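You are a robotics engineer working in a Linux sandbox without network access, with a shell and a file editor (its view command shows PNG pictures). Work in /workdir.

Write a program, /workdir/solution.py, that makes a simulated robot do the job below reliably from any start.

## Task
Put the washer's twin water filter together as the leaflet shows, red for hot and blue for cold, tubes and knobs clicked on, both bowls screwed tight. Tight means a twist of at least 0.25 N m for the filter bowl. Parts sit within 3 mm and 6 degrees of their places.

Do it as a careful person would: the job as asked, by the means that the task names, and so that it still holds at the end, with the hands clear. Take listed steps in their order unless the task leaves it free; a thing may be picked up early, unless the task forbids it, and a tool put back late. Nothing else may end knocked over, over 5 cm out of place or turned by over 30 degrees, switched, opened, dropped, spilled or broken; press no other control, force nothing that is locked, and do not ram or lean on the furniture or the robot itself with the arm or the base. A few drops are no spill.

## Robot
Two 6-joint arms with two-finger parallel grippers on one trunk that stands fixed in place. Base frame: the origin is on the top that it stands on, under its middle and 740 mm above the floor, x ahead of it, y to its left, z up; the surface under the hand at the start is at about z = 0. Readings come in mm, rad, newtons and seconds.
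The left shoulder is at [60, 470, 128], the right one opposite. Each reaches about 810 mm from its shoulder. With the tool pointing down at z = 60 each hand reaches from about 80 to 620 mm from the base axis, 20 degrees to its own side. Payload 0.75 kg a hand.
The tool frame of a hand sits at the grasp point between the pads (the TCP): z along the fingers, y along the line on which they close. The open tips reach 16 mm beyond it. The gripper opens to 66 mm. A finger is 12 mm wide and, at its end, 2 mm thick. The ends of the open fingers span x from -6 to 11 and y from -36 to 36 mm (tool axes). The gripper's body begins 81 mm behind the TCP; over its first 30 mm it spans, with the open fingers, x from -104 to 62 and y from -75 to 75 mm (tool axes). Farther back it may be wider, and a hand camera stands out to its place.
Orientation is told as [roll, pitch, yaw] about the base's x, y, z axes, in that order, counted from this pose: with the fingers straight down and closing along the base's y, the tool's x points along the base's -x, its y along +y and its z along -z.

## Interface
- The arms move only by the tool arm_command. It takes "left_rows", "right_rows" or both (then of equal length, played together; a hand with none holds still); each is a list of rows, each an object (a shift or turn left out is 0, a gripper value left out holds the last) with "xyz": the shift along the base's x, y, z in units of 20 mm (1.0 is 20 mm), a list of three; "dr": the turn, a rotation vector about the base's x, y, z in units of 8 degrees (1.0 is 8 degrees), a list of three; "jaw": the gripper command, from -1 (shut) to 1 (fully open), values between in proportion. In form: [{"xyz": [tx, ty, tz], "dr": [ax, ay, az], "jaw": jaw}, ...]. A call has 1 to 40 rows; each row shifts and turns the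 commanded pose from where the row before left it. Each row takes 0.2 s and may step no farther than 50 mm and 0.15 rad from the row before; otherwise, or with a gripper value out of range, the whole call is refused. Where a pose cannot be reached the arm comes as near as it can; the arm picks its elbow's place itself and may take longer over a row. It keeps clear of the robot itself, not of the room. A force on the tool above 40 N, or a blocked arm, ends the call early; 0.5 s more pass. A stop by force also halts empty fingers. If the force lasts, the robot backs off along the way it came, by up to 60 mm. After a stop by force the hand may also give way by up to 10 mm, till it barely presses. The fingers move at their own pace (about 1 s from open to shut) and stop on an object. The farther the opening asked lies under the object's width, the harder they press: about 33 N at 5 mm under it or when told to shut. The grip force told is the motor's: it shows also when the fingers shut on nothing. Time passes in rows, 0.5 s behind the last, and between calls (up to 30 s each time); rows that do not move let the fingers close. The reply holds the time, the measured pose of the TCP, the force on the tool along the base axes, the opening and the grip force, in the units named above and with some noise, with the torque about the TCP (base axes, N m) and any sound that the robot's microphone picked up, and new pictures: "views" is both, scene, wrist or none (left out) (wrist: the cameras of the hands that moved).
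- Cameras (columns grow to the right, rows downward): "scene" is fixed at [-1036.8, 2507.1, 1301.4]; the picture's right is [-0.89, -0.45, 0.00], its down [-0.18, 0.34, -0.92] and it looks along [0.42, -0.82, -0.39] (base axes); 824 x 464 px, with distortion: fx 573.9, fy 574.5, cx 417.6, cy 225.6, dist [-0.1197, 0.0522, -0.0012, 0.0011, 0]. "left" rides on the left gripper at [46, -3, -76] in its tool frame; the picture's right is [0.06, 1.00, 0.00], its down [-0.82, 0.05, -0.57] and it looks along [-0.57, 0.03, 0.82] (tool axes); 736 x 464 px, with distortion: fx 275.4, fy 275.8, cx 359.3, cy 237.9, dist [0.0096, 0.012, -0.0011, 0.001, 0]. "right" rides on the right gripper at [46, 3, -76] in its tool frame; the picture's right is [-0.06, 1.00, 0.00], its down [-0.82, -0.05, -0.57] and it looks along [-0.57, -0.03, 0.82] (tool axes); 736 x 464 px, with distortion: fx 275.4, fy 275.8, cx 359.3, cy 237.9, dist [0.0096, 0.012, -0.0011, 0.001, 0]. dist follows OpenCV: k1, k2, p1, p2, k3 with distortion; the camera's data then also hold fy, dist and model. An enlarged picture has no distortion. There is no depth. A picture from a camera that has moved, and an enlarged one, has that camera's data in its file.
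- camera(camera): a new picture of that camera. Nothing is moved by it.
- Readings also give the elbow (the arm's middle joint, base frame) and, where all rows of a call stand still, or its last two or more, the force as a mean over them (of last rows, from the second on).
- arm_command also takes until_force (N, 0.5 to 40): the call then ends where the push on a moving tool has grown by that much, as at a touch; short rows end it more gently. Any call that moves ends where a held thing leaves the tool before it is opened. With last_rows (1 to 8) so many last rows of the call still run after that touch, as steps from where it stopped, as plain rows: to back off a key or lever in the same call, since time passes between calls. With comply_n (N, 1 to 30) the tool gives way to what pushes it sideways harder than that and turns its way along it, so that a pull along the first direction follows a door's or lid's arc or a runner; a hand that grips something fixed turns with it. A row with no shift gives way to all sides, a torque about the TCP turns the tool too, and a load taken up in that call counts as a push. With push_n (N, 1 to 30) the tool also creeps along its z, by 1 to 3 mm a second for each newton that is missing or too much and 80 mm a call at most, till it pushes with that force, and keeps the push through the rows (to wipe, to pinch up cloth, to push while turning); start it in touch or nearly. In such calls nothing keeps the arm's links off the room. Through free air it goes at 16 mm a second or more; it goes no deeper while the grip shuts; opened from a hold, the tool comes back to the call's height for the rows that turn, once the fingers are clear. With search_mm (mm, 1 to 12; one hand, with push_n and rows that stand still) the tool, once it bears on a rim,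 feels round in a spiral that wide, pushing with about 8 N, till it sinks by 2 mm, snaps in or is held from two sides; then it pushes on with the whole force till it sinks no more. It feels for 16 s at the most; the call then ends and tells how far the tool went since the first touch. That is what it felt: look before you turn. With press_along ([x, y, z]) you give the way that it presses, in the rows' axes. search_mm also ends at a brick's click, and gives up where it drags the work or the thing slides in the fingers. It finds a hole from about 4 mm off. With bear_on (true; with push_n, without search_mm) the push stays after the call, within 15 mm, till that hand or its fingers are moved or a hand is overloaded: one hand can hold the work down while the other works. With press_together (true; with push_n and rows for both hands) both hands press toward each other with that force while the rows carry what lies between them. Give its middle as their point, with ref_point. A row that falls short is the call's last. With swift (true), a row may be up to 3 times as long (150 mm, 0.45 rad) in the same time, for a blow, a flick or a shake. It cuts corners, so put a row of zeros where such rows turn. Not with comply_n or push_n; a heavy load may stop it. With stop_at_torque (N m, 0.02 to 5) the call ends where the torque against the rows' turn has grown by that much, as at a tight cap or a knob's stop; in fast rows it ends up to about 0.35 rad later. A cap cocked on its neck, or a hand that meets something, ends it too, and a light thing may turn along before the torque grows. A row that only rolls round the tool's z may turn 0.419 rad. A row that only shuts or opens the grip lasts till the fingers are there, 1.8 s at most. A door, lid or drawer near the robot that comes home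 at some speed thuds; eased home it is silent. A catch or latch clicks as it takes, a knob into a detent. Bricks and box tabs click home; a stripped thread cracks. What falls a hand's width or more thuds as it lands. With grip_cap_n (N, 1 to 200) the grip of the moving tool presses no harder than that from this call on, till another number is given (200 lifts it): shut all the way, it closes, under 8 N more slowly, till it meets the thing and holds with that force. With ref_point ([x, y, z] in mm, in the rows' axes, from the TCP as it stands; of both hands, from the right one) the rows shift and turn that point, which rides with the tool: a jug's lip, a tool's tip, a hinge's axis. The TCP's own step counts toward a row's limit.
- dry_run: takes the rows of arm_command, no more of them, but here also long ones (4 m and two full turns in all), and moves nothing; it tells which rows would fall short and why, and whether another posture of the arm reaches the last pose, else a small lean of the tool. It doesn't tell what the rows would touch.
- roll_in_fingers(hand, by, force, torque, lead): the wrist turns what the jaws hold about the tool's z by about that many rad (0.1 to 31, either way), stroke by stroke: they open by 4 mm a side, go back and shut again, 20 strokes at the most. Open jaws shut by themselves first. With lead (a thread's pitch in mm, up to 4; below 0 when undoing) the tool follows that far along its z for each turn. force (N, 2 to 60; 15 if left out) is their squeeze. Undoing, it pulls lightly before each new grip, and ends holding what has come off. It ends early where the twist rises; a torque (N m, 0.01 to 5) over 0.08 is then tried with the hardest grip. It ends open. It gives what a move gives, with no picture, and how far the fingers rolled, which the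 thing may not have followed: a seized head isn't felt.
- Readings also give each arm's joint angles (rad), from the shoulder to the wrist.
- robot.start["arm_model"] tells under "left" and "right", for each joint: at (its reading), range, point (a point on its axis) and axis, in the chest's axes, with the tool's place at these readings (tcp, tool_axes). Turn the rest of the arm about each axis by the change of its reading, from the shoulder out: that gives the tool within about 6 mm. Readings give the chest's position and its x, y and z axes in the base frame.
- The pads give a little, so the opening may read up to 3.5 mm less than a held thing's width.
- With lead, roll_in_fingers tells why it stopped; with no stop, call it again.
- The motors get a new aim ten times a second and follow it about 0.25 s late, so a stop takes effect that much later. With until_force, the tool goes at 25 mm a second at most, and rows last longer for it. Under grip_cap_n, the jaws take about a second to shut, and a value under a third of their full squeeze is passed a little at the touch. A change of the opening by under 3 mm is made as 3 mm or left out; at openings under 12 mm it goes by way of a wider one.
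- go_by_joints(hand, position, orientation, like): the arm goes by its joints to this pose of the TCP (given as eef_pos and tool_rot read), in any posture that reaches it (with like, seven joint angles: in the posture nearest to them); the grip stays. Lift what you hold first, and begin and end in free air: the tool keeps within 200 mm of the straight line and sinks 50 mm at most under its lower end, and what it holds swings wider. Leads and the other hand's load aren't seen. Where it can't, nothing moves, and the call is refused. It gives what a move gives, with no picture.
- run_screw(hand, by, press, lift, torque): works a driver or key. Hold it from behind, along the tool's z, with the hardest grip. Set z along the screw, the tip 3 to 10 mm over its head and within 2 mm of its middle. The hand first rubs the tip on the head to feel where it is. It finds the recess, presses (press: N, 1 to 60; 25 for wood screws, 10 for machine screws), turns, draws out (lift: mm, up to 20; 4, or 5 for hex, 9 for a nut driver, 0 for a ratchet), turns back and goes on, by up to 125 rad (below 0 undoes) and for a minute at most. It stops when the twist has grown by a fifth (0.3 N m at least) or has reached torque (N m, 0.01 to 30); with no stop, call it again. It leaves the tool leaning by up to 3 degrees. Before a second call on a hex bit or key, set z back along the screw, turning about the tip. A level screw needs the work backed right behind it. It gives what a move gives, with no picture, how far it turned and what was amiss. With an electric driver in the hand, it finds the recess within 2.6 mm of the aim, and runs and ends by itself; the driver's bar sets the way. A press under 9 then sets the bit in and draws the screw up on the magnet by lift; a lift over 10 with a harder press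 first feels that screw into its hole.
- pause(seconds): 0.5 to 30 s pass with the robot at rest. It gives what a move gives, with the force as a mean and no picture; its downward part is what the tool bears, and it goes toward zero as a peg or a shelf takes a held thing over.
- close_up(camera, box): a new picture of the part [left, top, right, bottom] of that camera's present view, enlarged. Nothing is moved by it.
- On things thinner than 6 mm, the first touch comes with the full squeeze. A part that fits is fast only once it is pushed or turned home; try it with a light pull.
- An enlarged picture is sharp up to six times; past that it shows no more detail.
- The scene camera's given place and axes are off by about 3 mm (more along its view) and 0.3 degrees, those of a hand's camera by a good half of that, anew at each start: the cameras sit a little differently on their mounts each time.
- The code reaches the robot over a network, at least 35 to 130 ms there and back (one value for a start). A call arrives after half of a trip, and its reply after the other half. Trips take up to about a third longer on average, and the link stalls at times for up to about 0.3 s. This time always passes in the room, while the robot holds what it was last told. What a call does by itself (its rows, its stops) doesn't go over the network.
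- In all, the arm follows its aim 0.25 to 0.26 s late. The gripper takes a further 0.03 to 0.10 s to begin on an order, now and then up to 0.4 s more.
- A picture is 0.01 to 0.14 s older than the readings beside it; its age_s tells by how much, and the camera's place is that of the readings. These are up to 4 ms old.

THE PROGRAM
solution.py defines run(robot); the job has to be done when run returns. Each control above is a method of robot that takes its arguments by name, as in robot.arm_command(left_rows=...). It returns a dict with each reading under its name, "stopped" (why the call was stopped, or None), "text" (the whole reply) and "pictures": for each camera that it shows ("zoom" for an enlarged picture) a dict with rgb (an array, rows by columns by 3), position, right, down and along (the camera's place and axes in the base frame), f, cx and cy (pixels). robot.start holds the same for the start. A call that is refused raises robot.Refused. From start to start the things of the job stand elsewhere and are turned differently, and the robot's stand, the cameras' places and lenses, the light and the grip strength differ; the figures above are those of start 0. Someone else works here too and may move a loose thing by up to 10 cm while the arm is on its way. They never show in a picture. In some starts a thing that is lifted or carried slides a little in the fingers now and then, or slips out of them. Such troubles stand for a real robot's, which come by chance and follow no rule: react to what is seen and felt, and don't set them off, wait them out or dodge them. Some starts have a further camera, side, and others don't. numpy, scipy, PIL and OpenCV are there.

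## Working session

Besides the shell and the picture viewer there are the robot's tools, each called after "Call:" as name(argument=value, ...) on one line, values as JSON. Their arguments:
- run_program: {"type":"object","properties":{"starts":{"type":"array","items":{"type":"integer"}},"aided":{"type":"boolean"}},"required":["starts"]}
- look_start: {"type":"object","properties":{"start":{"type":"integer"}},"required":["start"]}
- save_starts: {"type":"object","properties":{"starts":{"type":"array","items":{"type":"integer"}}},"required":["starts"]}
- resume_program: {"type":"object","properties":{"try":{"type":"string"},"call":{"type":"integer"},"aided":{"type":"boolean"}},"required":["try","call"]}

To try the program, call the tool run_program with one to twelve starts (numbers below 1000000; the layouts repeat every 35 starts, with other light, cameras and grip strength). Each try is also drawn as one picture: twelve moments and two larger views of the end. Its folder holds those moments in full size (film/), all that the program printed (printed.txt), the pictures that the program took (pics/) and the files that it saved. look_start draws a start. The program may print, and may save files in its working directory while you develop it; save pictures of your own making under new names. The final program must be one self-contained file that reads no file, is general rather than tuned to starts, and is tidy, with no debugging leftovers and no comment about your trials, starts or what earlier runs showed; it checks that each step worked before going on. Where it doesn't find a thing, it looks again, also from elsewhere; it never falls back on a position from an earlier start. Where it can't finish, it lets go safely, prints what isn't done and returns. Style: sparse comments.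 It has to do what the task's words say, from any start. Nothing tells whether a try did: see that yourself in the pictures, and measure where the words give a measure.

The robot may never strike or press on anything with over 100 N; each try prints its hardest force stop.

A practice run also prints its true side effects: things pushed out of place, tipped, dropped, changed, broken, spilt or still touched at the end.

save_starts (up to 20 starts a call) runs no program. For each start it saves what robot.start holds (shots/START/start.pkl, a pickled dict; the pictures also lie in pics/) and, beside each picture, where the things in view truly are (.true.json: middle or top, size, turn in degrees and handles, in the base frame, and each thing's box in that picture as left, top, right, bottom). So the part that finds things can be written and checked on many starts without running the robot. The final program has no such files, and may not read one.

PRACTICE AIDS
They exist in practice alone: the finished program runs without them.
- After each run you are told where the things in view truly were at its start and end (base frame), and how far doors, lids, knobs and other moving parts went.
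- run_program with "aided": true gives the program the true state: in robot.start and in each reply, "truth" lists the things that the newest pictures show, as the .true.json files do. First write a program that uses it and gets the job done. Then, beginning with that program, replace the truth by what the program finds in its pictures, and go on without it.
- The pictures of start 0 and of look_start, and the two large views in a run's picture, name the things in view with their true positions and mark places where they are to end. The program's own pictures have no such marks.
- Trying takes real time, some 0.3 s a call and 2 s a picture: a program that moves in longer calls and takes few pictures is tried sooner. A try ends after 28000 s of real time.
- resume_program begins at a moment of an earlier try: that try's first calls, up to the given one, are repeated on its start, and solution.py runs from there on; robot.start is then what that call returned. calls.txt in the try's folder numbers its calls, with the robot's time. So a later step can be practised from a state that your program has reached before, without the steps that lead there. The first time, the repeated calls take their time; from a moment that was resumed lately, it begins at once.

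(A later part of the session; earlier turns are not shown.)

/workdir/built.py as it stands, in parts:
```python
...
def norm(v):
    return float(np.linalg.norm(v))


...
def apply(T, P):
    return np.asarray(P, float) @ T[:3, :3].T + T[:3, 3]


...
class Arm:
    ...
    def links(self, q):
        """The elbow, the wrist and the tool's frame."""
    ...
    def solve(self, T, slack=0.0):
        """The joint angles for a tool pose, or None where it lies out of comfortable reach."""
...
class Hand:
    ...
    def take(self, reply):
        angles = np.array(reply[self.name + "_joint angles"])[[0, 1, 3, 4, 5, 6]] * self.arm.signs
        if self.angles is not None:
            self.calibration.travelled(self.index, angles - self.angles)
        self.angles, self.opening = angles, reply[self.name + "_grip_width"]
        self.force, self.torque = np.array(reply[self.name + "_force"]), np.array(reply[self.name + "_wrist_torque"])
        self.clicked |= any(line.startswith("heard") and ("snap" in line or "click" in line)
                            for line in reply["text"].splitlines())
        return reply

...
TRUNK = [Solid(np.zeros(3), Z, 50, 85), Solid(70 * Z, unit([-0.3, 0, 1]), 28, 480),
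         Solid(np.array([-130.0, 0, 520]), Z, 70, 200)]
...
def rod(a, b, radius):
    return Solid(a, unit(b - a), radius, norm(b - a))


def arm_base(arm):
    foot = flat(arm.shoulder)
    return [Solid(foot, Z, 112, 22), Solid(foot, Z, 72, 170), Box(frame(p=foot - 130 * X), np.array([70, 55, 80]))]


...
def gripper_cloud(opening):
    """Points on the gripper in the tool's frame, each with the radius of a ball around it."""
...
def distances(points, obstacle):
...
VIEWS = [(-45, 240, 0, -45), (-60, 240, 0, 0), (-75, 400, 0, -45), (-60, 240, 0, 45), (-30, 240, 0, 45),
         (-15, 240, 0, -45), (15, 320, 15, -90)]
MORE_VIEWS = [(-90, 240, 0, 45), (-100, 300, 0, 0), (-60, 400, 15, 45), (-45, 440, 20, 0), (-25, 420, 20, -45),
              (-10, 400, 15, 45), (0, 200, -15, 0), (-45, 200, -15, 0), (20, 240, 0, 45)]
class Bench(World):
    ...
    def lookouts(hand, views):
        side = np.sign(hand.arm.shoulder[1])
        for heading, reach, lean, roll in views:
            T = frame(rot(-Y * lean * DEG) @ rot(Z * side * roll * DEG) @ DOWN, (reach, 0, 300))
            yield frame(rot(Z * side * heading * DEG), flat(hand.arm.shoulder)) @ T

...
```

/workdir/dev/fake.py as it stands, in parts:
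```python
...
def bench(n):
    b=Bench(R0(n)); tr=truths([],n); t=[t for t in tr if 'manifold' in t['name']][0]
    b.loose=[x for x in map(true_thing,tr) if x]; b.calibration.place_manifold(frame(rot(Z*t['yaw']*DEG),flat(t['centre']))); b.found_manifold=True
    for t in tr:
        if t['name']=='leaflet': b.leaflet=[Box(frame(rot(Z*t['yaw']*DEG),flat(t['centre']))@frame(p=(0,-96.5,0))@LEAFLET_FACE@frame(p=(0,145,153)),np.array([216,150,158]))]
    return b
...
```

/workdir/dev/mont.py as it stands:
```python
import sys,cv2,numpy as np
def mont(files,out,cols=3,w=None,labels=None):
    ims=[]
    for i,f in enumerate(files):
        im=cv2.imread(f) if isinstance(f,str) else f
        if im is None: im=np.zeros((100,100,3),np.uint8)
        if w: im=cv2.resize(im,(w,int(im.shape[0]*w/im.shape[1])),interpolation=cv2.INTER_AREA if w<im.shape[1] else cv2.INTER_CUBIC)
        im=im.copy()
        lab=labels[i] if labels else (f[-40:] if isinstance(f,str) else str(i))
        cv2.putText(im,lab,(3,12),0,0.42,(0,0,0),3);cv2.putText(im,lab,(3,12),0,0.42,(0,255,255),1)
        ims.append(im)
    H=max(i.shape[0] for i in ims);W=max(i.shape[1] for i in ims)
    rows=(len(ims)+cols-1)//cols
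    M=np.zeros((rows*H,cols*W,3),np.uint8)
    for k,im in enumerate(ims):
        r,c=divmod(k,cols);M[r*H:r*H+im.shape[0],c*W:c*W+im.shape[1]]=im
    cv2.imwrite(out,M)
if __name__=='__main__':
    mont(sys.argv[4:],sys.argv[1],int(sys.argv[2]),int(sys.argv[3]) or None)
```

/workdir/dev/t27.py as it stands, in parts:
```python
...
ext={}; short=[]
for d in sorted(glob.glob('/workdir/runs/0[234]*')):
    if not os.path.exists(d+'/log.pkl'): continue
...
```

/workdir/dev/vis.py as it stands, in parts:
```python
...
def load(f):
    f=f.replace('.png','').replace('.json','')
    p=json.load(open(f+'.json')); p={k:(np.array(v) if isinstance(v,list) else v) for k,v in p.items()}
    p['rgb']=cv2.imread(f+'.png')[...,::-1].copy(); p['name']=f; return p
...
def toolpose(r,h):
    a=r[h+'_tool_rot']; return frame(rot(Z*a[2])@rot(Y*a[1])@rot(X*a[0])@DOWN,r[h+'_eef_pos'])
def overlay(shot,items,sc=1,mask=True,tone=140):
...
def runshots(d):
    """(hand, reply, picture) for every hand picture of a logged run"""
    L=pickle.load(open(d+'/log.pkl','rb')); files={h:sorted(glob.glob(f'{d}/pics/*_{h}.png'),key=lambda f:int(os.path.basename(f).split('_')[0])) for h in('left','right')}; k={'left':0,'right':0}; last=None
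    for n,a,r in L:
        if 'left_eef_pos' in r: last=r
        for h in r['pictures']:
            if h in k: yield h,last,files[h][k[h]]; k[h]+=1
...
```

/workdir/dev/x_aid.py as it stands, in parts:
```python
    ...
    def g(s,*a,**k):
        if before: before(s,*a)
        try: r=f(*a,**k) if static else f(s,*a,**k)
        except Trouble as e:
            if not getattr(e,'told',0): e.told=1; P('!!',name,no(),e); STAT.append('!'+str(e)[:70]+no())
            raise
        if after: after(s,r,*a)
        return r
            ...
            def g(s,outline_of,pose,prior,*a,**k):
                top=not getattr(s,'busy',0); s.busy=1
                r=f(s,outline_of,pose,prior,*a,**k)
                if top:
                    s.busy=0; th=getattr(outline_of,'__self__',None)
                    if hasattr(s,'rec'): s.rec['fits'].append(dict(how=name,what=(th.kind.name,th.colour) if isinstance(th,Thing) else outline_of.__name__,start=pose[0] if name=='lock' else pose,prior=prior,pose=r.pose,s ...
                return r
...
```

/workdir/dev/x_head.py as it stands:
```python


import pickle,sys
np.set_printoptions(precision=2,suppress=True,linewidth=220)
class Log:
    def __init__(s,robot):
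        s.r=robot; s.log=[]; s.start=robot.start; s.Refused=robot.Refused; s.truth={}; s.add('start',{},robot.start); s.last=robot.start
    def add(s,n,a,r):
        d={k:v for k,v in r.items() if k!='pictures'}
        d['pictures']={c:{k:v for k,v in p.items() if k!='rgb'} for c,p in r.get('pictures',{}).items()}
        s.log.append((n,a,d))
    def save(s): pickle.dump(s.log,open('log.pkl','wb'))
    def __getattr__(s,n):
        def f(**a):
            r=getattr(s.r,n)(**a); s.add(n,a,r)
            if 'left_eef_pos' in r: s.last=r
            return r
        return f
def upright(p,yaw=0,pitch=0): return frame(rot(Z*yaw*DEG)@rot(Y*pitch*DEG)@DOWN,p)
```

View /tmp/m1.png

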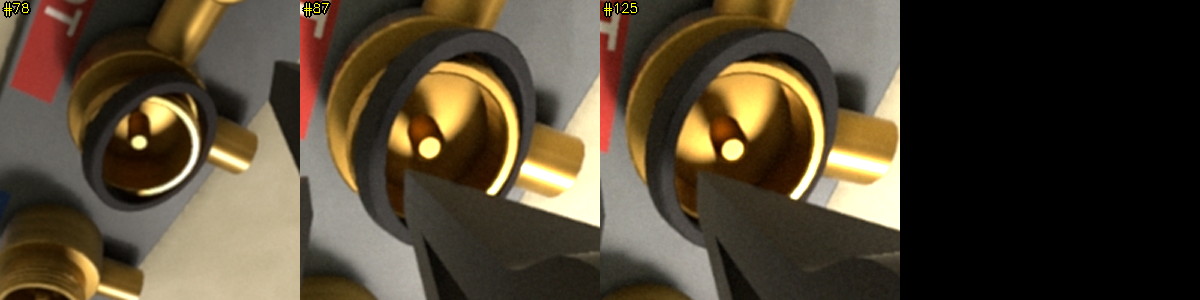

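View /tmp/m.png

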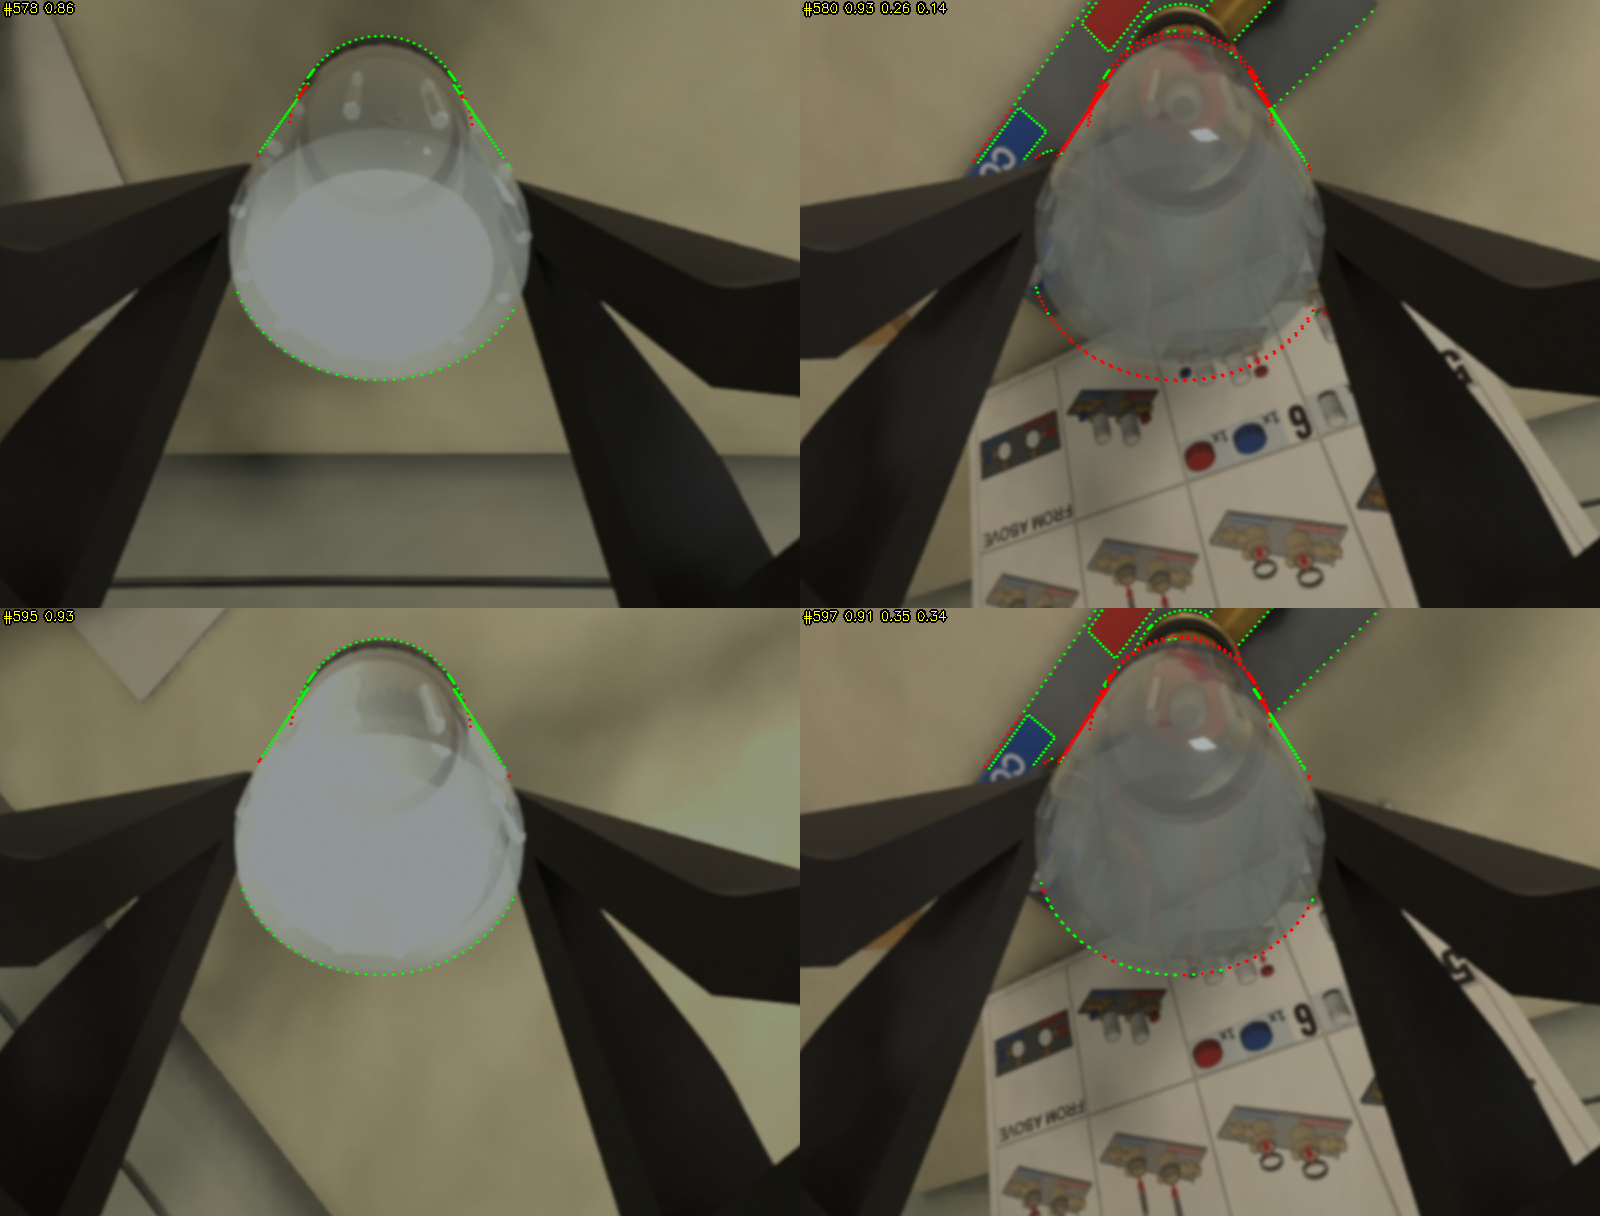

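```bash
cd /workdir/dev && cat > t29.py <<'EOF'
from vis import *
import fake
b=fake.bench(1); rows=[]
def parts(h,q,op):
    e,w,T=h.arm.links(q); C=gripper_cloud(op); P=apply(T,C[:,:3])
    obs=arm_base(h.arm)+[rod(h.arm.shoulder,e,30)]+TRUNK
    return np.array([(distances(P,o)-C[:,3]).min() for o in obs])
for d in sorted(glob.glob('/workdir/runs/0[234]*')):
    if not os.path.exists(d+'/log.pkl'): continue
    L=pickle.load(open(d+'/log.pkl','rb'))
    for i,(n,a,r) in enumerate(L):
        for h in b.hands:
            if h.name+'_rows' not in a or not a[h.name+'_rows'] or 'xyz' not in a[h.name+'_rows'][0] or 'views' in a: continue
            if norm(np.subtract(r[h.name+'_eef_pos'],h.arm.shoulder)[:2])>260 and norm(r[h.name+'_eef_pos'][:2])>200: continue
            q=np.array(r[h.name+'_joint angles'])[[0,1,3,4,5,6]]*h.arm.signs; g=parts(h,q,r[h.name+'_grip_width']); bad="robot's body" in r['text']
            if bad or g[1:].min()<22: rows.append((os.path.basename(d),i,bad,g.round().astype(int),q))
last=None
for x in rows:
    if last is None or x[0]!=last[0] or x[1]-last[1]>8 or x[2]!=last[2]: print(*x); last=x
for h in b.hands:
    for T in b.lookouts(h,VIEWS+MORE_VIEWS):
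        q=h.arm.solve(T,.05); C=gripper_cloud(66); print('%d'%((abs(apply(T,C[:,:3])[:,1])+C[:,3]).max()),end=' ')
    print()
EOF
python3 t29.py | head -60
```

```text
023_start36 39 False [ 66  18 170  67 306 327 455] [-0.36 -0.46  2.48 -0.04  1.18  0.83]
023_start37 376 False [307 323 354 207  30  17 312] [-1.49  0.56  1.33  0.01  1.27 -1.03]
024_start76 660 False [300 329 361 237  21  45 354] [-1.4   0.54  1.48 -0.01  1.11  0.13]
024_start83 41 False [237 248 294 218  18  36 316] [-1.45  0.3   1.78  0.01  1.04 -0.51]
024_start98 102 False [267 269 309 185 -25 -23 326] [-1.58  0.56  1.48  0.63  1.65  0.48]
024_start98 113 False [262 259 299 179 -31 -31 323] [-1.6   0.56  1.51  0.61  1.73  0.54]
024_start98 117 True [251 243 286 178 -22 -19 320] [-1.61  0.52  1.58  0.6   1.72  0.52]
024_start98 127 False [242 253 296 178 -22 -28 315] [-1.61  0.53  1.53  0.61  1.74  0.53]
024_start98 137 False [258 259 297 179 -34 -33 330] [-1.6   0.58  1.51  0.61  1.72  0.53]
024_start98 139 True [252 243 286 179 -21 -19 318] [-1.61  0.51  1.58  0.6   1.72  0.52]
024_start98 149 False [242 254 296 179 -24 -27 317] [-1.61  0.54  1.53  0.6   1.73  0.54]
024_start98 159 False [259 259 297 179 -34 -33 329] [-1.61  0.58  1.51  0.61  1.73  0.53]
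024_start98 161 True [250 242 285 178 -22 -19 321] [-1.61  0.51  1.59  0.6   1.72  0.52]
024_start98 171 True [228 242 285 178 -22 -19 320] [-1.61  0.51  1.59  0.6   1.72  0.52]
024_start98 173 False [230 243 285 181 -24 -21 324] [-1.61  0.52  1.59  0.6   1.7   0.51]
024_start99 808 False [356 386 417 225  21  21 342] [ 1.45  0.73  1.12 -0.01  1.28  0.19]
024_start99 855 False [305 333 361 231  19  43 349] [-1.4   0.55  1.45 -0.01  1.14  0.21]
027_start83 41 False [232 243 288 216  18  36 316] [-1.45  0.29  1.79  0.02  1.03 -0.56]
027_start92 44 False [ 46  21  78  66 115 135 366] [ 1.54 -0.28  2.62 -0.01  0.82 -1.05]
029_start83 41 False [241 252 298 220  20  39 317] [-1.44  0.3   1.78  0.01  1.04 -0.43]
030_start105 39 False [ 57  11 162  59 346 365 471] [-0.06 -0.59  2.56  0.01  1.2   1.49]
030_start105 41 True [ 38   7 156  57 341 363 483] [-0.07 -0.54  2.6   0.04  1.11  1.46]
030_start105 44 False [ 24   6 146  50 335 358 508] [-0.09 -0.43  2.69  0.07  0.91  1.42]
030_start111 679 False [301 329 361 236  19  43 352] [-1.4   0.55  1.47 -0.01  1.13  0.13]
030_start134 778 False [354 385 416 228  18  19 346] [ 1.45  0.74  1.13 -0.02  1.28  0.11]
030_start135 344 False [ 46  20  41  63 173 194 341] [-1.75 -0.3   2.69 -0.72  0.81  1.96]
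030_start135 359 False [ 67   0  46  44 196 205 338] [-1.65 -0.54  2.68 -0.59  0.99 -1.39]
030_start135 376 False [ 74  18  55  61 181 197 328] [-1.72 -0.47  2.63 -0.59  0.98 -1.35]
032_start105 39 False [ 58  11 160  59 388 407 497] [-0.09 -0.6   2.56  0.03  1.2  -1.55]
032_start105 41 True [ 37   7 153  56 387 408 511] [-0.06 -0.55  2.61  0.02  1.11 -1.52]
032_start105 48 False [ 26   5 139  50 385 408 534] [-0.02 -0.46  2.69 -0.01  0.91 -1.46]
032_start105 676 False [335 360 396 209  21  20 332] [ 1.48  0.7   1.16 -0.02  1.32  0.53]
032_start124 294 False [296 305 345 212  33  16 299] [-1.48  0.47  1.45  0.07  1.19 -0.83]
032_start127 579 False [284 311 347 219  19  34 350] [-1.41  0.55  1.46  0.03  1.11 -0.86]
032_start128 279 False [ 71  17 156  69 453 474 557] [ 0.54 -0.58  2.55  0.01  1.17  0.07]
033_start141 39 False [ 69  21 171  70 310 331 458] [-0.36 -0.46  2.48 -0.03  1.18  0.77]
033_start142 485 False [309 326 355 208  34  18 317] [-1.48  0.57  1.33  0.01  1.27 -1.13]
033_start143 509 False [323 351 387 214  18  35 346] [1.44 0.68 1.24 0.02 1.21 0.62]
033_start143 565 False [317 346 377 215  11  29 343] [-1.46  0.65  1.27  0.    1.17 -0.84]
033_start147 248 False [344 363 396 227  18  33 309] [-1.46  0.6   1.23  0.03  1.3   0.09]
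033_start150 256 False [249 258 286 220  25  20 307] [ 1.49  0.3   1.74 -0.03  1.07  1.39]
038_start1 39 False [ 68  19 173  67 303 323 448] [-0.36 -0.47  2.48 -0.03  1.18  0.94]
038_start37 210 False [304 320 354 207  24  17 310] [-1.49  0.56  1.35  0.01  1.26 -0.87]
038_start4 188 False [284 309 347 216  16  34 352] [-1.37  0.56  1.45  0.06  1.16  0.76]
039_start105 39 False [ 57  10 160  58 386 405 495] [-0.09 -0.6   2.56  0.04  1.2  -1.61]
039_start105 41 True [ 37   7 153  55 385 407 511] [-0.06 -0.55  2.61  0.02  1.11 -1.56]
039_start105 48 False [ 24   3 139  47 382 405 533] [-0.02 -0.47  2.7  -0.    0.9  -1.51]
039_start105 738 False [343 370 400 217  13  20 341] [ 1.48  0.71  1.17 -0.02  1.3   1.63]
039_start161 552 False [382 402 432 212  34  19 300] [-1.51  0.81  0.88 -0.04  1.49 -0.25]
039_start161 566 False [219 234 272 215  22  17 325] [ 1.52  0.27  1.86 -0.01  1.    1.76]
039_start172 535 False [ 14  20 109  62 217 240 426] [-0.98 -0.22  2.6  -0.16  1.   -0.31]
039_start172 553 False [351 371 410 208  32  21 314] [ 1.49  0.71  1.08 -0.01  1.38  0.44]
039_start177 475 False [323 323 361 198  33  22 280] [-1.5   0.53  1.26  0.01  1.39 -1.1 ]
039_start177 484 False [313 324 357 206  33  19 302] [-1.49  0.55  1.32  0.01  1.29 -1.1 ]
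039_start186 100 False [ 31  22 159  67 433 456 569] [-0.33 -0.41  2.61  0.05  0.95  1.32]
039_start199 539 False [ 40  18 158  61 379 402 525] [ 0.09 -0.44  2.63 -0.07  0.99 -0.07]
040_start201 747 False [132 141 156 158  22  30 327] [-1.69  0.15  2.1  -0.07  0.85 -2.6 ]
040_start213 280 False [ 45   7  54  52 188 199 383] [ 1.8  -0.35  2.64 -0.65  1.3   2.43]
040_start213 282 True [ 41   7  52  51 187 200 389] [ 1.78 -0.34  2.65 -0.66  1.28  2.43]
040_start213 291 True [ 40   7  52  50 187 201 390] [ 1.78 -0.33  2.66 -0.66  1.27  2.43]
```

```bash
cd /workdir; cat mk.sh; wc -l src/*.py; ls dev backup; ls runs | tail -12; df -h /workdir | tail -1
```

```text
#!/bin/bash
cd /workdir; if [ -n "$1" ]; then cat src/[a-z]_*.py dev/x_head.py dev/x_aid.py dev/$1.py > solution.py; else cat src/[a-z]_*.py > solution.py; fi; python3 -m py_compile solution.py && wc -l solution.py
  100 src/a_head.py
  292 src/b_vision.py
  107 src/c_parts.py
  112 src/c_search.py
   79 src/c_sweep.py
  100 src/d_arm.py
  202 src/e_hand.py
  113 src/f_space.py
  174 src/f_world.py
  127 src/g_bench.py
  161 src/h_plan.py
  492 src/k_job.py
 2059 total
backup:
solution_034.py
solution_039.py
src_023
src_024
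src_032
src_034
src_039
src_0700
src_0830

dev:
all.py
an1.py
base.py
cal.pkl
calb.py
cov.py
cov2.py
crop.py
drops.py
drops2.py
e1.py
e10.py
e11.py
e12.py
e13.py
e14.py
e15.py
e16.py
e17.py
e18.py
e2.py
e3.py
e4.py
e5.py
e6.py
e7.py
e8.py
e9.py
ed.py
fake.py
fing.py
geo.py
geo1.py
geo2.py
geoX.pkl
geoX2.pkl
jl.py
lg.py
m.png
m2.png
mm.py
mont.py
near.py
pic.py
prof.py
seals.py
show.py
st.py
t1.py
t10.py
t11.py
t12.py
t13.py
t14.py
t15.py
t16.py
t17.py
t18.py
t19.py
t2.py
t20.py
t21.py
t22.py
t23.py
t24.py
t25.py
t26.py
t27.py
t28.py
t29.py
t3.py
t4.py
t5.py
t6.py
t7.py
t8.py
t9.py
vis.py
x_aid.py
x_head.py
039_start177
039_start186
039_start199
039_start93
040_start201
040_start207
040_start213
040_start219
040_start225
040_start231
040_start237
040_start243
/dev/vda        252G  7.8G   74G  10% /
```

```bash
cd /workdir; cat src/a_head.py src/b_vision.py src/c_parts.py
```

```text
"""Assembles the twin water filter: seals, tubes, cartridges, bowls, knobs.

The arms' own readings are off by degrees, so everything is measured with the hand cameras:
the manifold serves as a calibration target, and each part is fitted with a model of its outline.
"""
import contextlib
import functools
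import itertools
from collections import namedtuple

import cv2
import numpy as np
from scipy.spatial.transform import Rotation

X, Y, Z = np.eye(3)
DOWN = np.diag([-1.0, 1.0, -1.0])
DEG = np.pi / 180


def norm(v):
    return float(np.linalg.norm(v))


def unit(v):
    v = np.asarray(v, float)
    return v / (np.linalg.norm(v, axis=-1, keepdims=True) + 1e-12)


def rot(v):
    return cv2.Rodrigues(np.asarray(v, float))[0]


def rotvec(R):
    w = np.array([R[2, 1] - R[1, 2], R[0, 2] - R[2, 0], R[1, 0] - R[0, 1]]) / 2
    if np.trace(R) < -0.9:
        return cv2.Rodrigues(R)[0].ravel()
    return unit(w) * np.arctan2(norm(w), (np.trace(R) - 1) / 2)


def angle(a, b):
    return float(np.arccos(np.clip(unit(a) @ unit(b), -1, 1)))


def turn_onto(a, b):
    w = np.cross(a, b)
    if norm(w) < 1e-9:
        w = np.cross(a, X if abs(a[0]) < 0.9 else Y)
    return rot(unit(w) * angle(a, b))


def flat(v):
    return np.array([v[0], v[1], 0.0])


def frame(R=np.eye(3), p=(0, 0, 0)):
    T = np.eye(4)
    T[:3, :3], T[:3, 3] = R, p
    return T


def inv(T):
    return frame(T[:3, :3].T, -T[:3, :3].T @ T[:3, 3])


def apply(T, P):
    return np.asarray(P, float) @ T[:3, :3].T + T[:3, 3]


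def shifted(T, d):
    return frame(T[:3, :3], T[:3, 3] + d)


def nudge(d):
    return frame(rot(d[3:]), d[:3])


def offset(T):
    return np.r_[T[:3, 3], rotvec(T[:3, :3])]


def squared(R):
    u, _, vt = np.linalg.svd(R)
    return u @ vt


def spread(*sigmas):
    """Information matrix from three shifts in mm and three turns in degrees."""
    return np.diag(1 / (np.array(sigmas, float) * [1, 1, 1, DEG, DEG, DEG]) ** 2)



def grid(*axes):
    return np.stack(np.meshgrid(*axes), -1).reshape(-1, len(axes))


def about(T, information):
    """Information on small moves of the frame T, as information on moves of the frame that T is given in."""
    R, p = T[:3, :3], T[:3, 3]
    A = np.block([[R.T, R.T @ np.cross(np.eye(3), p).T], [np.zeros((3, 3)), R.T]])
    return A.T @ information @ A

# Colour features, on pictures scaled so that the table is (1, 1, 1). Each peaks on its own material.
RED, BLUE, BRASS = np.array([1.0, -1, 0]), np.array([-1.0, 0, 1]), np.array([1.0, 0, -1])
BLACK, PLATE = np.array([-0.33, -0.33, -0.33]), np.array([-1.0, -0.3, 0.7])
CLEAR, STEEL, RUBBER = 2 * BLUE, np.array([-1.0, -0.5, 0.8]), BLACK + 0.8 * BLUE

# A solid is a cylinder: foot, axis, radius, length.
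Solid = namedtuple("Solid", "foot axis radius length")
Box = namedtuple("Box", "pose half")
# Outline points with their tangents, the way to the side where the feature is lower, and the feature.
Outline = namedtuple("Outline", "points tangents outward features")


def moved(T, s):
    return Solid(apply(T, s.foot), T[:3, :3] @ s.axis, s.radius, s.length)


def skin(body):
    """Points on a solid or a box."""
    if isinstance(body, Box):
        return apply(body.pose, grid(*[np.linspace(-1, 1, 5)] * 3) * body.half)
    a, z = grid(np.arange(12) * np.pi / 6, np.linspace(0, body.length, 5)).T
    return apply(frame(turn_onto(Z, body.axis), body.foot), np.c_[body.radius * np.cos(a), body.radius * np.sin(a), z])


def blocked(eye, points, solids, beyond=1.0):
    """Which sight lines from the eye, up to `beyond` times the way to the points, pass through a solid."""
    hit = np.zeros(len(points), bool)
    d = points - eye
    for s in solids:
        e = eye - s.foot
        ez, dz = e @ s.axis, d @ s.axis + 1e-9
        er, dr = e - ez * s.axis, d - dz[:, None] * s.axis
        a, b = (dr * dr).sum(1) + 1e-9, dr @ er
        disc = b * b - a * (er @ er - s.radius ** 2)
        root = np.sqrt(np.maximum(disc, 0))
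        ends = np.sort([-ez / dz, (s.length - ez) / dz], axis=0)
        near = np.maximum(np.maximum((-b - root) / a, ends[0]), 0)
        far = np.minimum(np.minimum((-b + root) / a, ends[1]), beyond)
        hit |= (disc > 0) & (near < far)
    return hit


def join(parts):
    return Outline(*(np.concatenate(column) for column in zip(*parts)))


def subset(outline, keep):
    return Outline(*(column[keep] for column in outline))


def segment(a, b, outward, feature, step=4.0):
    a, b = np.array(a, float), np.array(b, float)
    n = max(2, int(norm(b - a) / step))
    ones = np.ones((n, 1))
    return Outline(a + (np.arange(n)[:, None] + 0.5) / n * (b - a), ones * unit(b - a), ones * outward, ones * feature)


def lathe(profile, eye, step=3.0):
    """Visible edges of a body of revolution about z.

    The profile runs anticlockwise through (radius, height, feature of the face that follows).
    """
    parts, faces = [], []
    for (r0, z0, feature), (r1, z1, _) in zip(profile, profile[1:]):
        faces.append((unit([z1 - z0, r0 - r1]), unit([r1 - r0, z1 - z0]), feature))
    heading, away = np.arctan2(eye[1], eye[0]), np.hypot(eye[0], eye[1]) + 1e-9
    for i, (r, z, _) in enumerate(profile[:-1]):
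        normal, along, feature = faces[i]
        if feature is not None and abs(normal[0]) > 1e-6:
            c = (r - (eye[2] - z) * normal[1] / normal[0]) / away
            for a in (heading + np.arccos(c), heading - np.arccos(c)) if abs(c) < 1 else ():
                e = np.array([np.cos(a), np.sin(a), 0])
                r1, z1 = profile[i + 1][:2]
                if np.hypot(r1 - r, z1 - z) > step:
                    parts.append(segment(r * e + z * Z, r1 * e + z1 * Z, normal[0] * e + normal[1] * Z, feature, step))
        if i == 0:
            continue
        a = np.linspace(0, 2 * np.pi, max(12, int(2 * np.pi * r / step)), endpoint=False)
        e = np.c_[np.cos(a), np.sin(a), 0 * a]
        points, tangents = r * e + z * Z, np.c_[-e[:, 1], e[:, 0], 0 * a]
        pair = faces[i - 1], faces[i]
        front = [((n[0] * e + n[1] * Z) * (eye - points)).sum(1) > 0 for n, _, _ in pair]
        convex = pair[0][1] @ pair[1][0] > 0
        for k, sign in ((0, 1), (1, -1)):
            _, way, own = pair[k]
            other = pair[1 - k][2]
            if own is None:
                continue
            keep = front[k] & ~front[1 - k] & convex
            if other is None:
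                keep = keep | (front[0] & front[1])
            outward = sign * (way[0] * e + way[1] * Z)
            parts.append(subset(Outline(points, tangents, outward, np.tile(own, (len(a), 1))), keep))
    return join(parts)


def box_outline(box, eye, feature):
    parts = []
    for a, b in itertools.combinations([X, Y, Z, -X, -Y, -Z], 2):
        front = [n @ apply(inv(box.pose), eye) > abs(n) @ box.half for n in (a, b)]
        if a @ b == 0 and front[0] != front[1]:
            middle, side = (a + b) * box.half, np.cross(a, b) * (box.half - 2)
            parts.append(carried(box.pose, segment(middle - side, middle + side, unit(a + b), feature, 2)))
    return join(parts)


def carried(T, outline):
    R = T[:3, :3]
    return Outline(apply(T, outline.points), outline.tangents @ R.T, outline.outward @ R.T, outline.features)


# The manifold's frame lies under the middle of its plate, x towards COLD, y away from the labels.
HEAD, VALVE = 58.0, 128.0
NECK_TOP, STEM_TOP = 61.0, 59.0
SIDES = {"red": -1, "blue": 1}
LABEL = (32.5, 147.5, -56.4, -35.4)


def brass_solids():
    solids = []
    for s in (-1, 1):
        solids += [Solid(np.array([s * HEAD, 0, 10]), Z, 31, 29.5), Solid(np.array([s * HEAD, 0, 39]), Z, 23.6, 22),
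                   Solid(np.array([s * VALVE, 0, 10]), Z, 15.9, 25), Solid(np.array([s * VALVE, 0, 35]), Z, 10, 11),
                   Solid(np.array([s * HEAD, 0, 25.2]), s * X, 11.3, 100),
                   Solid(np.array([s * HEAD, 0, 25.2]), Y, 11.3, 58)]
    return solids


BRASS_SOLIDS = brass_solids()


def manifold_outline(eye):
    plate, brass = [], []
    for n, half, across in ((X, 160, 60), (-X, 160, 60), (Y, 60, 160), (-Y, 60, 160)):
        middle = n * (half - 0.6) + Z * (0.6 if eye @ n > half else 9.4)
        side = np.cross(Z, n) * (across - 3)
        plate.append(segment(middle - side, middle + side, unit(n + (-Z if eye @ n > half else Z)), PLATE, 5))
    u0, u1, v0, v1 = LABEL
    for s, feature in ((-1, RED), (1, BLUE)):
        a, b, c, d = (np.array([s * u, v, 10.2]) for u, v in ((u0, v0), (u1, v0), (u1, v1), (u0, v1)))
        plate += [segment(a, b, -Y, feature, 3), segment(b, c, s * X, feature, 2),
                  segment(c, d, Y, feature, 3), segment(d, a, -s * X, feature, 2)]
    for s in BRASS_SOLIDS:
        T = frame(turn_onto(Z, s.axis), s.foot)
        profile = [(0, 0, BRASS), (s.radius, 0, BRASS), (s.radius, s.length, BRASS), (0, s.length, None)]
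        brass.append(carried(T, lathe(profile, apply(inv(T), eye))))
    plate, brass = join(plate), join(brass)
    slim = [Solid(s.foot + 0.5 * s.axis, s.axis, s.radius - 0.5, s.length - 1) for s in BRASS_SOLIDS]
    wide = [s._replace(radius=s.radius + 1) for s in BRASS_SOLIDS]
    return join([subset(plate, ~blocked(eye, plate.points, wide)),
                 subset(brass, ~blocked(eye, brass.points, slim, 3))])


def finger(points, side, opening):
    return (np.array(points, float) + [0, opening / 2, 0]) * [1, side, 1]


FINGER_SHADOW = [(9.3, -0.5, 16.8), (-1.4, -0.3, 16.8), (-36, 9.4, -78), (-36, 300, -78), (25.9, 300, -43),
                 (25.9, 17, -43)]
FINGER_EDGES = [((9.93, 1.2, 12.87), (18.24, 20.97, -30.34), X + Z), ((7.4, -0.1, 16.63), (1.5, -0.15, 16.63), -Y),
                ((-3.08, 0.36, 12.09), (-26.3, 6.87, -51.44), -Y)]


def finger_outline(opening):
    return join([segment(*finger((a, b), side, opening), outward * [1, side, 1], BLACK, 1.5)
                 for a, b, outward in FINGER_EDGES for side in (-1, 1)])


Fit = namedtuple("Fit", "pose support seen information")


class Shot:
    """A hand camera's picture. Poses of models are given in the camera's frame."""

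    def __init__(self, picture, mount, opening):
        self.image = cv2.GaussianBlur(picture["rgb"].astype(np.float32), (0, 0), 0.8)
        self.focal = np.array([picture["f"], picture.get("fy", picture["f"])], float)
        self.centre = np.array([picture["cx"], picture["cy"]], float)
        self.dist = np.array(picture.get("dist", np.zeros(5)), float)
        self.free = np.ones(self.image.shape[:2], np.uint8)
        for side in (-1, 1):
            corners = self.pinhole(apply(inv(mount), finger(FINGER_SHADOW, side, opening)))
            cv2.fillPoly(self.free, [np.round(corners).astype(np.int32)], 0)
        self.free = cv2.erode(self.free, np.ones((7, 7), np.uint8), borderValue=0)

    def pinhole(self, P):
        return P[:, :2] / np.maximum(P[:, 2:], 1) * self.focal + self.centre

    def project(self, P):
        P = np.reshape(P, (-1, 3))
        x, y = np.clip(P[:, :2] / np.maximum(P[:, 2:], 1e-3), -3, 3).T
        k1, k2, p1, p2, k3 = self.dist
        r = x * x + y * y
        gain = 1 + r * (k1 + r * (k2 + r * k3))
        u = x * gain + 2 * p1 * x * y + p2 * (r + 2 * x * x)
        v = y * gain + p1 * (r + 2 * y * y) + 2 * p2 * x * y
        return np.c_[u, v] * self.focal + self.centre

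    def rays(self, pixels):
        K = np.array([[self.focal[0], 0, self.centre[0]], [0, self.focal[1], self.centre[1]], [0, 0, 1]])
        xy = cv2.undistortPoints(np.array(pixels, float).reshape(-1, 1, 2), K, self.dist).reshape(-1, 2)
        return unit(np.c_[xy, np.ones(len(xy))])

    @staticmethod
    def sample(image, pixels, mode=cv2.INTER_LINEAR):
        grid = np.float32(pixels if pixels.ndim == 3 else pixels[:, None])
        values = cv2.remap(image, grid, None, mode, borderValue=0)
        return values if pixels.ndim == 3 else values[:, 0]

    def shows(self, P):
        return (self.sample(self.free, self.project(P), cv2.INTER_NEAREST) > 0) & (np.reshape(P, (-1, 3))[:, 2] > 15)

    def edges(self, outline_of, pose, reach, solids=(), least=0.02):
        """The model's outline points in view, their normals in the picture, and where an edge was found on each."""
        eye = inv(pose)[:3, 3]
        outline = outline_of(eye)
        P = apply(pose, outline.points)
        if len(P):
            keep = self.shows(P) & ~blocked(np.zeros(3), P, solids)
            outline, P = subset(outline, keep), P[keep]
        if len(P) < 5:
            return None
        at = self.project(P)
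        tangent = unit(self.project(P + 0.1 * outline.tangents @ pose[:3, :3].T) - at)
        normal = np.c_[tangent[:, 1], -tangent[:, 0]]
        normal *= np.sign(((self.project(P + 0.1 * outline.outward @ pose[:3, :3].T) - at) * normal).sum(1))[:, None]
        steps = np.arange(-reach - 1.5, reach + 1.6, 0.5)
        lines = at[:, None] + normal[:, None] * steps[:, None]
        colours = sum(self.sample(self.image, lines + k * tangent[:, None]) for k in (-1.2, 0, 1.2)) / 3
        values = (colours * outline.features[:, None]).sum(2)
        fall = (values[:, :-4] - values[:, 4:]) / 2
        fall *= self.sample(self.free, lines[:, 2:-2], cv2.INTER_NEAREST)
        before, here, after, steps = fall[:, :-2], fall[:, 1:-1], fall[:, 2:], steps[3:-3]
        merit = np.where((here >= before) & (here > after), here, 0) * np.exp(-0.7 * (steps / reach) ** 2)
        rows, best = np.arange(len(P)), merit.argmax(1)
        a, b, c = before[rows, best], here[rows, best], after[rows, best]
        gap = steps[best] + 0.25 * np.clip((a - c) / (a - 2 * b + c - 1e-9), -1, 1)
        strength = np.where(merit[rows, best] > 0, np.clip(b / least - 1, 0, 1), 0)
        return outline.points, normal, at + normal * gap[:, None], strength

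    def align(self, outline_of, pose, prior, reaches, solids=(), least=0.02, start=None):
        """Moves a model from `start` onto the picture's edges; `prior` ties it to `pose` in its own axes."""
        expected, pose = pose, pose if start is None else start
        for reach in reaches:
            found = self.edges(outline_of, pose, reach, solids, least)
            if found is None:
                return Fit(expected, 0.0, 0, np.zeros((6, 6)))
            points, normal, target, strength = found
            for scale in (0.6 * reach, 0.4 * reach, 0.3 * reach):
                P = apply(pose, points)
                miss = ((self.project(P) - target) * normal).sum(1)
                pull = np.c_[normal, -(normal * P[:, :2]).sum(1) / P[:, 2]] * self.focal[0] / P[:, 2:] @ pose[:3, :3]
                J = np.c_[pull, np.cross(points, pull)]
                weight = strength / (1 + (miss / scale) ** 2) ** 2 / (1 + 0.1 * reach ** 2)
                information = J.T @ (J * weight[:, None])
                away = offset(inv(expected) @ pose)
                pose = pose @ nudge(-np.linalg.solve(information + prior, J.T @ (weight * miss) + prior @ away))
        return Fit(pose, float(np.mean(strength * (np.abs(miss) < 1.2))), len(points), information)

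    def draw(self, outline_of, pose, prior, solids, least, tries):
        """The best few of many poses drawn from the prior, each with the contrast across its outline."""
        outline = outline_of(inv(pose)[:3, 3])
        outline = subset(outline, ~blocked(np.zeros(3), apply(pose, outline.points), solids))
        if len(outline.points) < 5:
            return []
        outline = subset(outline, np.linspace(0, len(outline.points) - 1, 80).astype(int))
        moves = np.random.default_rng(0).standard_normal((tries, 6)) @ np.linalg.inv(np.linalg.cholesky(prior))
        turns = pose[:3, :3] @ Rotation.from_rotvec(moves[:, 3:]).as_matrix()
        sides = np.r_[outline.points - 1.5 * outline.outward, outline.points + 2 * outline.outward]
        pixels = self.project(sides @ turns.transpose(0, 2, 1) + apply(pose, moves[:, :3])[:, None])
        pixels = pixels.reshape(tries, -1, 2)
        inner, outer = np.split(self.sample(self.image, pixels), 2, axis=1)
        free = np.minimum(*np.split(self.sample(self.free, pixels, cv2.INTER_NEAREST), 2, axis=1))
        scores = (np.clip(((inner - outer) * outline.features).sum(2) / (8 * least), -0.3, 1) * free).sum(1)
        return [(scores[k], pose, pose @ nudge(moves[k])) for k in np.argsort(-scores)[:4]]

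    def lock(self, outline_of, poses, prior, solids=(), least=0.02, tries=2000):
        """Like align, but for several guesses, and starting from the best of many poses round them."""
        drawn = [d for pose in poses for d in self.draw(outline_of, pose, prior, solids, least, tries // len(poses))]
        drawn = [(0, poses[0], poses[0])] + sorted(drawn, key=lambda d: -d[0])[:4]
        fits = [self.align(outline_of, pose, prior, (5, 3, 2, 2), solids, least, start) for _, pose, start in drawn]
        return max(fits, key=lambda fit: fit.support * np.sqrt(fit.seen))

    def clear_of(self, clouds):
        """The free pixels that none of these convex clouds of points covers."""
        free = self.free.copy()
        for cloud in clouds:
            ahead = cloud[cloud[:, 2] > 0.25 * np.linalg.norm(cloud, axis=1)]
            if len(ahead) > 2:
                cv2.fillConvexPoly(free, cv2.convexHull(np.int32(self.project(ahead))), 0)
        return cv2.erode(free, np.ones((5, 5), np.uint8))


# Each part stands on its own origin, z up as it sits in the filter. It is pinched from above at the height `grip`
# with the force `squeeze`, from an opening of `gape` at least, and fitted with the hand leaning `lean` degrees at
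# most. It meets what it goes over at the height `entry` and ends at `seat`.
Kind = namedtuple("Kind", "name radius length grip squeeze gape lean entry seat")
SEAL = Kind("seal", 28.8, 9.0, 11.5, 20, 20, 15, 66.0, 40.5)
TUBE = Kind("tube", 8.0, 84.0, 50.0, 200, 26, 45, 56.5, 40.5)
CARTRIDGE = Kind("cartridge", 19.0, 68.0, 56.0, 15, 48, 15, 126.0, 40.5)
BOWL = Kind("bowl", 28.5, 91.0, 72.0, 200, 66, 0, 126.0, 48.5)
KNOB = Kind("knob", 18.0, 21.0, 15.0, 200, 46, 15, 59.0, 46.0)
BLOCK = Kind("block", 35.0, 22.0, *[None] * 6)
PAINTS = {"red": RED, "blue": BLUE}
SEAL_WALL, BORE = 26.6, 8.9


def profile_of(kind, colour):
    own = PAINTS.get(colour, BLACK)
    if kind is SEAL:
        ring = [(24.4, 1), (25.4, 0), (27.8, 0), (28.8, 1), (28.8, 8), (27.8, 9), (25.4, 9), (24.4, 8)]
        return [(r, z, RUBBER) for r, z in ring + ring[:2]]
    if kind is TUBE:
        return [(0, 0, STEEL), (8, 0, STEEL), (8, 78, STEEL), (5, 84, STEEL), (0, 84, None)]
    if kind is CARTRIDGE:
        return [(0, 0, own), (18.8, 0, own), (18.8, 7, None), (18.8, 61, own), (18.8, 67.7, own), (BORE, 67.7, None),
                (BORE, 50, None)]
    if kind is BOWL:
        return [(24, 0, own), (28.7, 0, own), (28.7, 14.3, own), (27.7, 14.3, CLEAR), (27.7, 79.3, CLEAR),
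                (25.8, 88.7, CLEAR), (22.4, 91, CLEAR), (0, 91, None)]
    return [(4, 0, own), (8, 0, own), (8, 7.5, own), (17.9, 7.5, own), (17.9, 19, own), (15.9, 21, own), (0, 21, None)]


def dot_outline(eye):
    """The rims of the tube's black dots; from near by they tell more than its shiny wall."""
    row, column, a = grid(np.arange(8), np.arange(8), np.arange(6) * np.pi / 3).T
    around = (column + row / 2) * np.pi / 4
    normal = np.c_[np.cos(around), np.sin(around), 0 * a]
    side, middle = np.cross(Z, normal), 7.9 * normal + np.outer(23 + 7 * row, Z)
    outward = np.cos(a)[:, None] * side + np.outer(np.sin(a), Z)
    outline = Outline(middle + 1.5 * outward, np.cross(normal, outward), outward, np.tile(BLACK, (len(a), 1)))
    return subset(outline, (unit(eye - middle) * normal).sum(1) > 0.45 * np.sin(angle(eye - 46 * Z, Z)))


def bore_outline(eye):
    """The lower rim of a cartridge's dark bore, where it shows through the upper one."""
    rim = lathe([(BORE, 5, BLACK), (BORE, 0, BLACK), (19, 0, None)], eye, 1.5)
    crossing = rim.points + (eye - rim.points) * CARTRIDGE.length / max(eye[2], 1)
    return subset(rim, (np.hypot(*crossing[:, :2].T) < BORE - 0.5) & (rim.points[:, 2] == 0))


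class Thing:
    """A part or a block. A tube that stands in a block goes where that goes."""

    def __init__(self, kind, colour, pose, block=None, fallen=False):
        self.kind, self.colour, self.own_pose, self.block, self.fallen = kind, colour, pose, block, fallen

    def __str__(self):
        return f"{self.colour or ''} {self.kind.name}".strip()

    @property
    def pose(self):
        return self.block.pose if self.block else self.own_pose

    @pose.setter
    def pose(self, pose):
        self.own_pose, self.block = pose, None

    @property
    def centre(self):
        return apply(self.pose, Z * self.kind.length / 2)

    @property
    def axis(self):
        return self.pose[:3, 2]

    @property
    def solid(self):
        return Solid(self.pose[:3, 3], self.axis, self.kind.radius, self.kind.length)

    @property
    def contrast(self):
        """The least step in its feature that counts as an edge. A ring may have fallen on the dark plate."""
        return 0.012 if self.fallen and self.kind is SEAL else 0.02

    def outline(self, eye):
        if self.kind is BLOCK:
            return box_outline(Box(frame(p=11 * Z), np.array([26, 26, 11])), eye, BRASS)
        if self.kind is TUBE and norm(eye - 46 * Z) < (220 if self.fallen else 150):
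            return dot_outline(eye)
        outline = lathe(profile_of(self.kind, self.colour), eye, 2.0)
        if self.kind is CARTRIDGE:
            return join([outline, bore_outline(eye)])
        if self.kind is KNOB:
            outline = join([outline, lathe([(4, 6, None), (4, 0, PAINTS[self.colour]), (8, 0, None)], eye, 0.5)])
        core = {BOWL: [Solid(Z, Z, 26, 84)], KNOB: [Solid(8 * Z, Z, 17, 10)]}.get(self.kind, [])
        return subset(outline, ~blocked(eye, outline.points, core))

    def move(self, pose):
        """Takes on a pose; a round part keeps its turn about its own axis."""
        turn = pose[:3, :3] if self.kind is BLOCK else turn_onto(self.axis, pose[:3, 2]) @ self.pose[:3, :3]
        self.pose = frame(turn, pose[:3, 3])

    def leeway(self, point, *sigmas):
        """A prior on the pose, from shifts along and turns about the outer axes through a point."""
        cover = np.linalg.inv(about(inv(self.pose) @ frame(p=point), spread(*sigmas)))
        cover[5, 5] += (20 * DEG if self.kind is TUBE else 0) ** 2
        return np.linalg.inv(cover)
```

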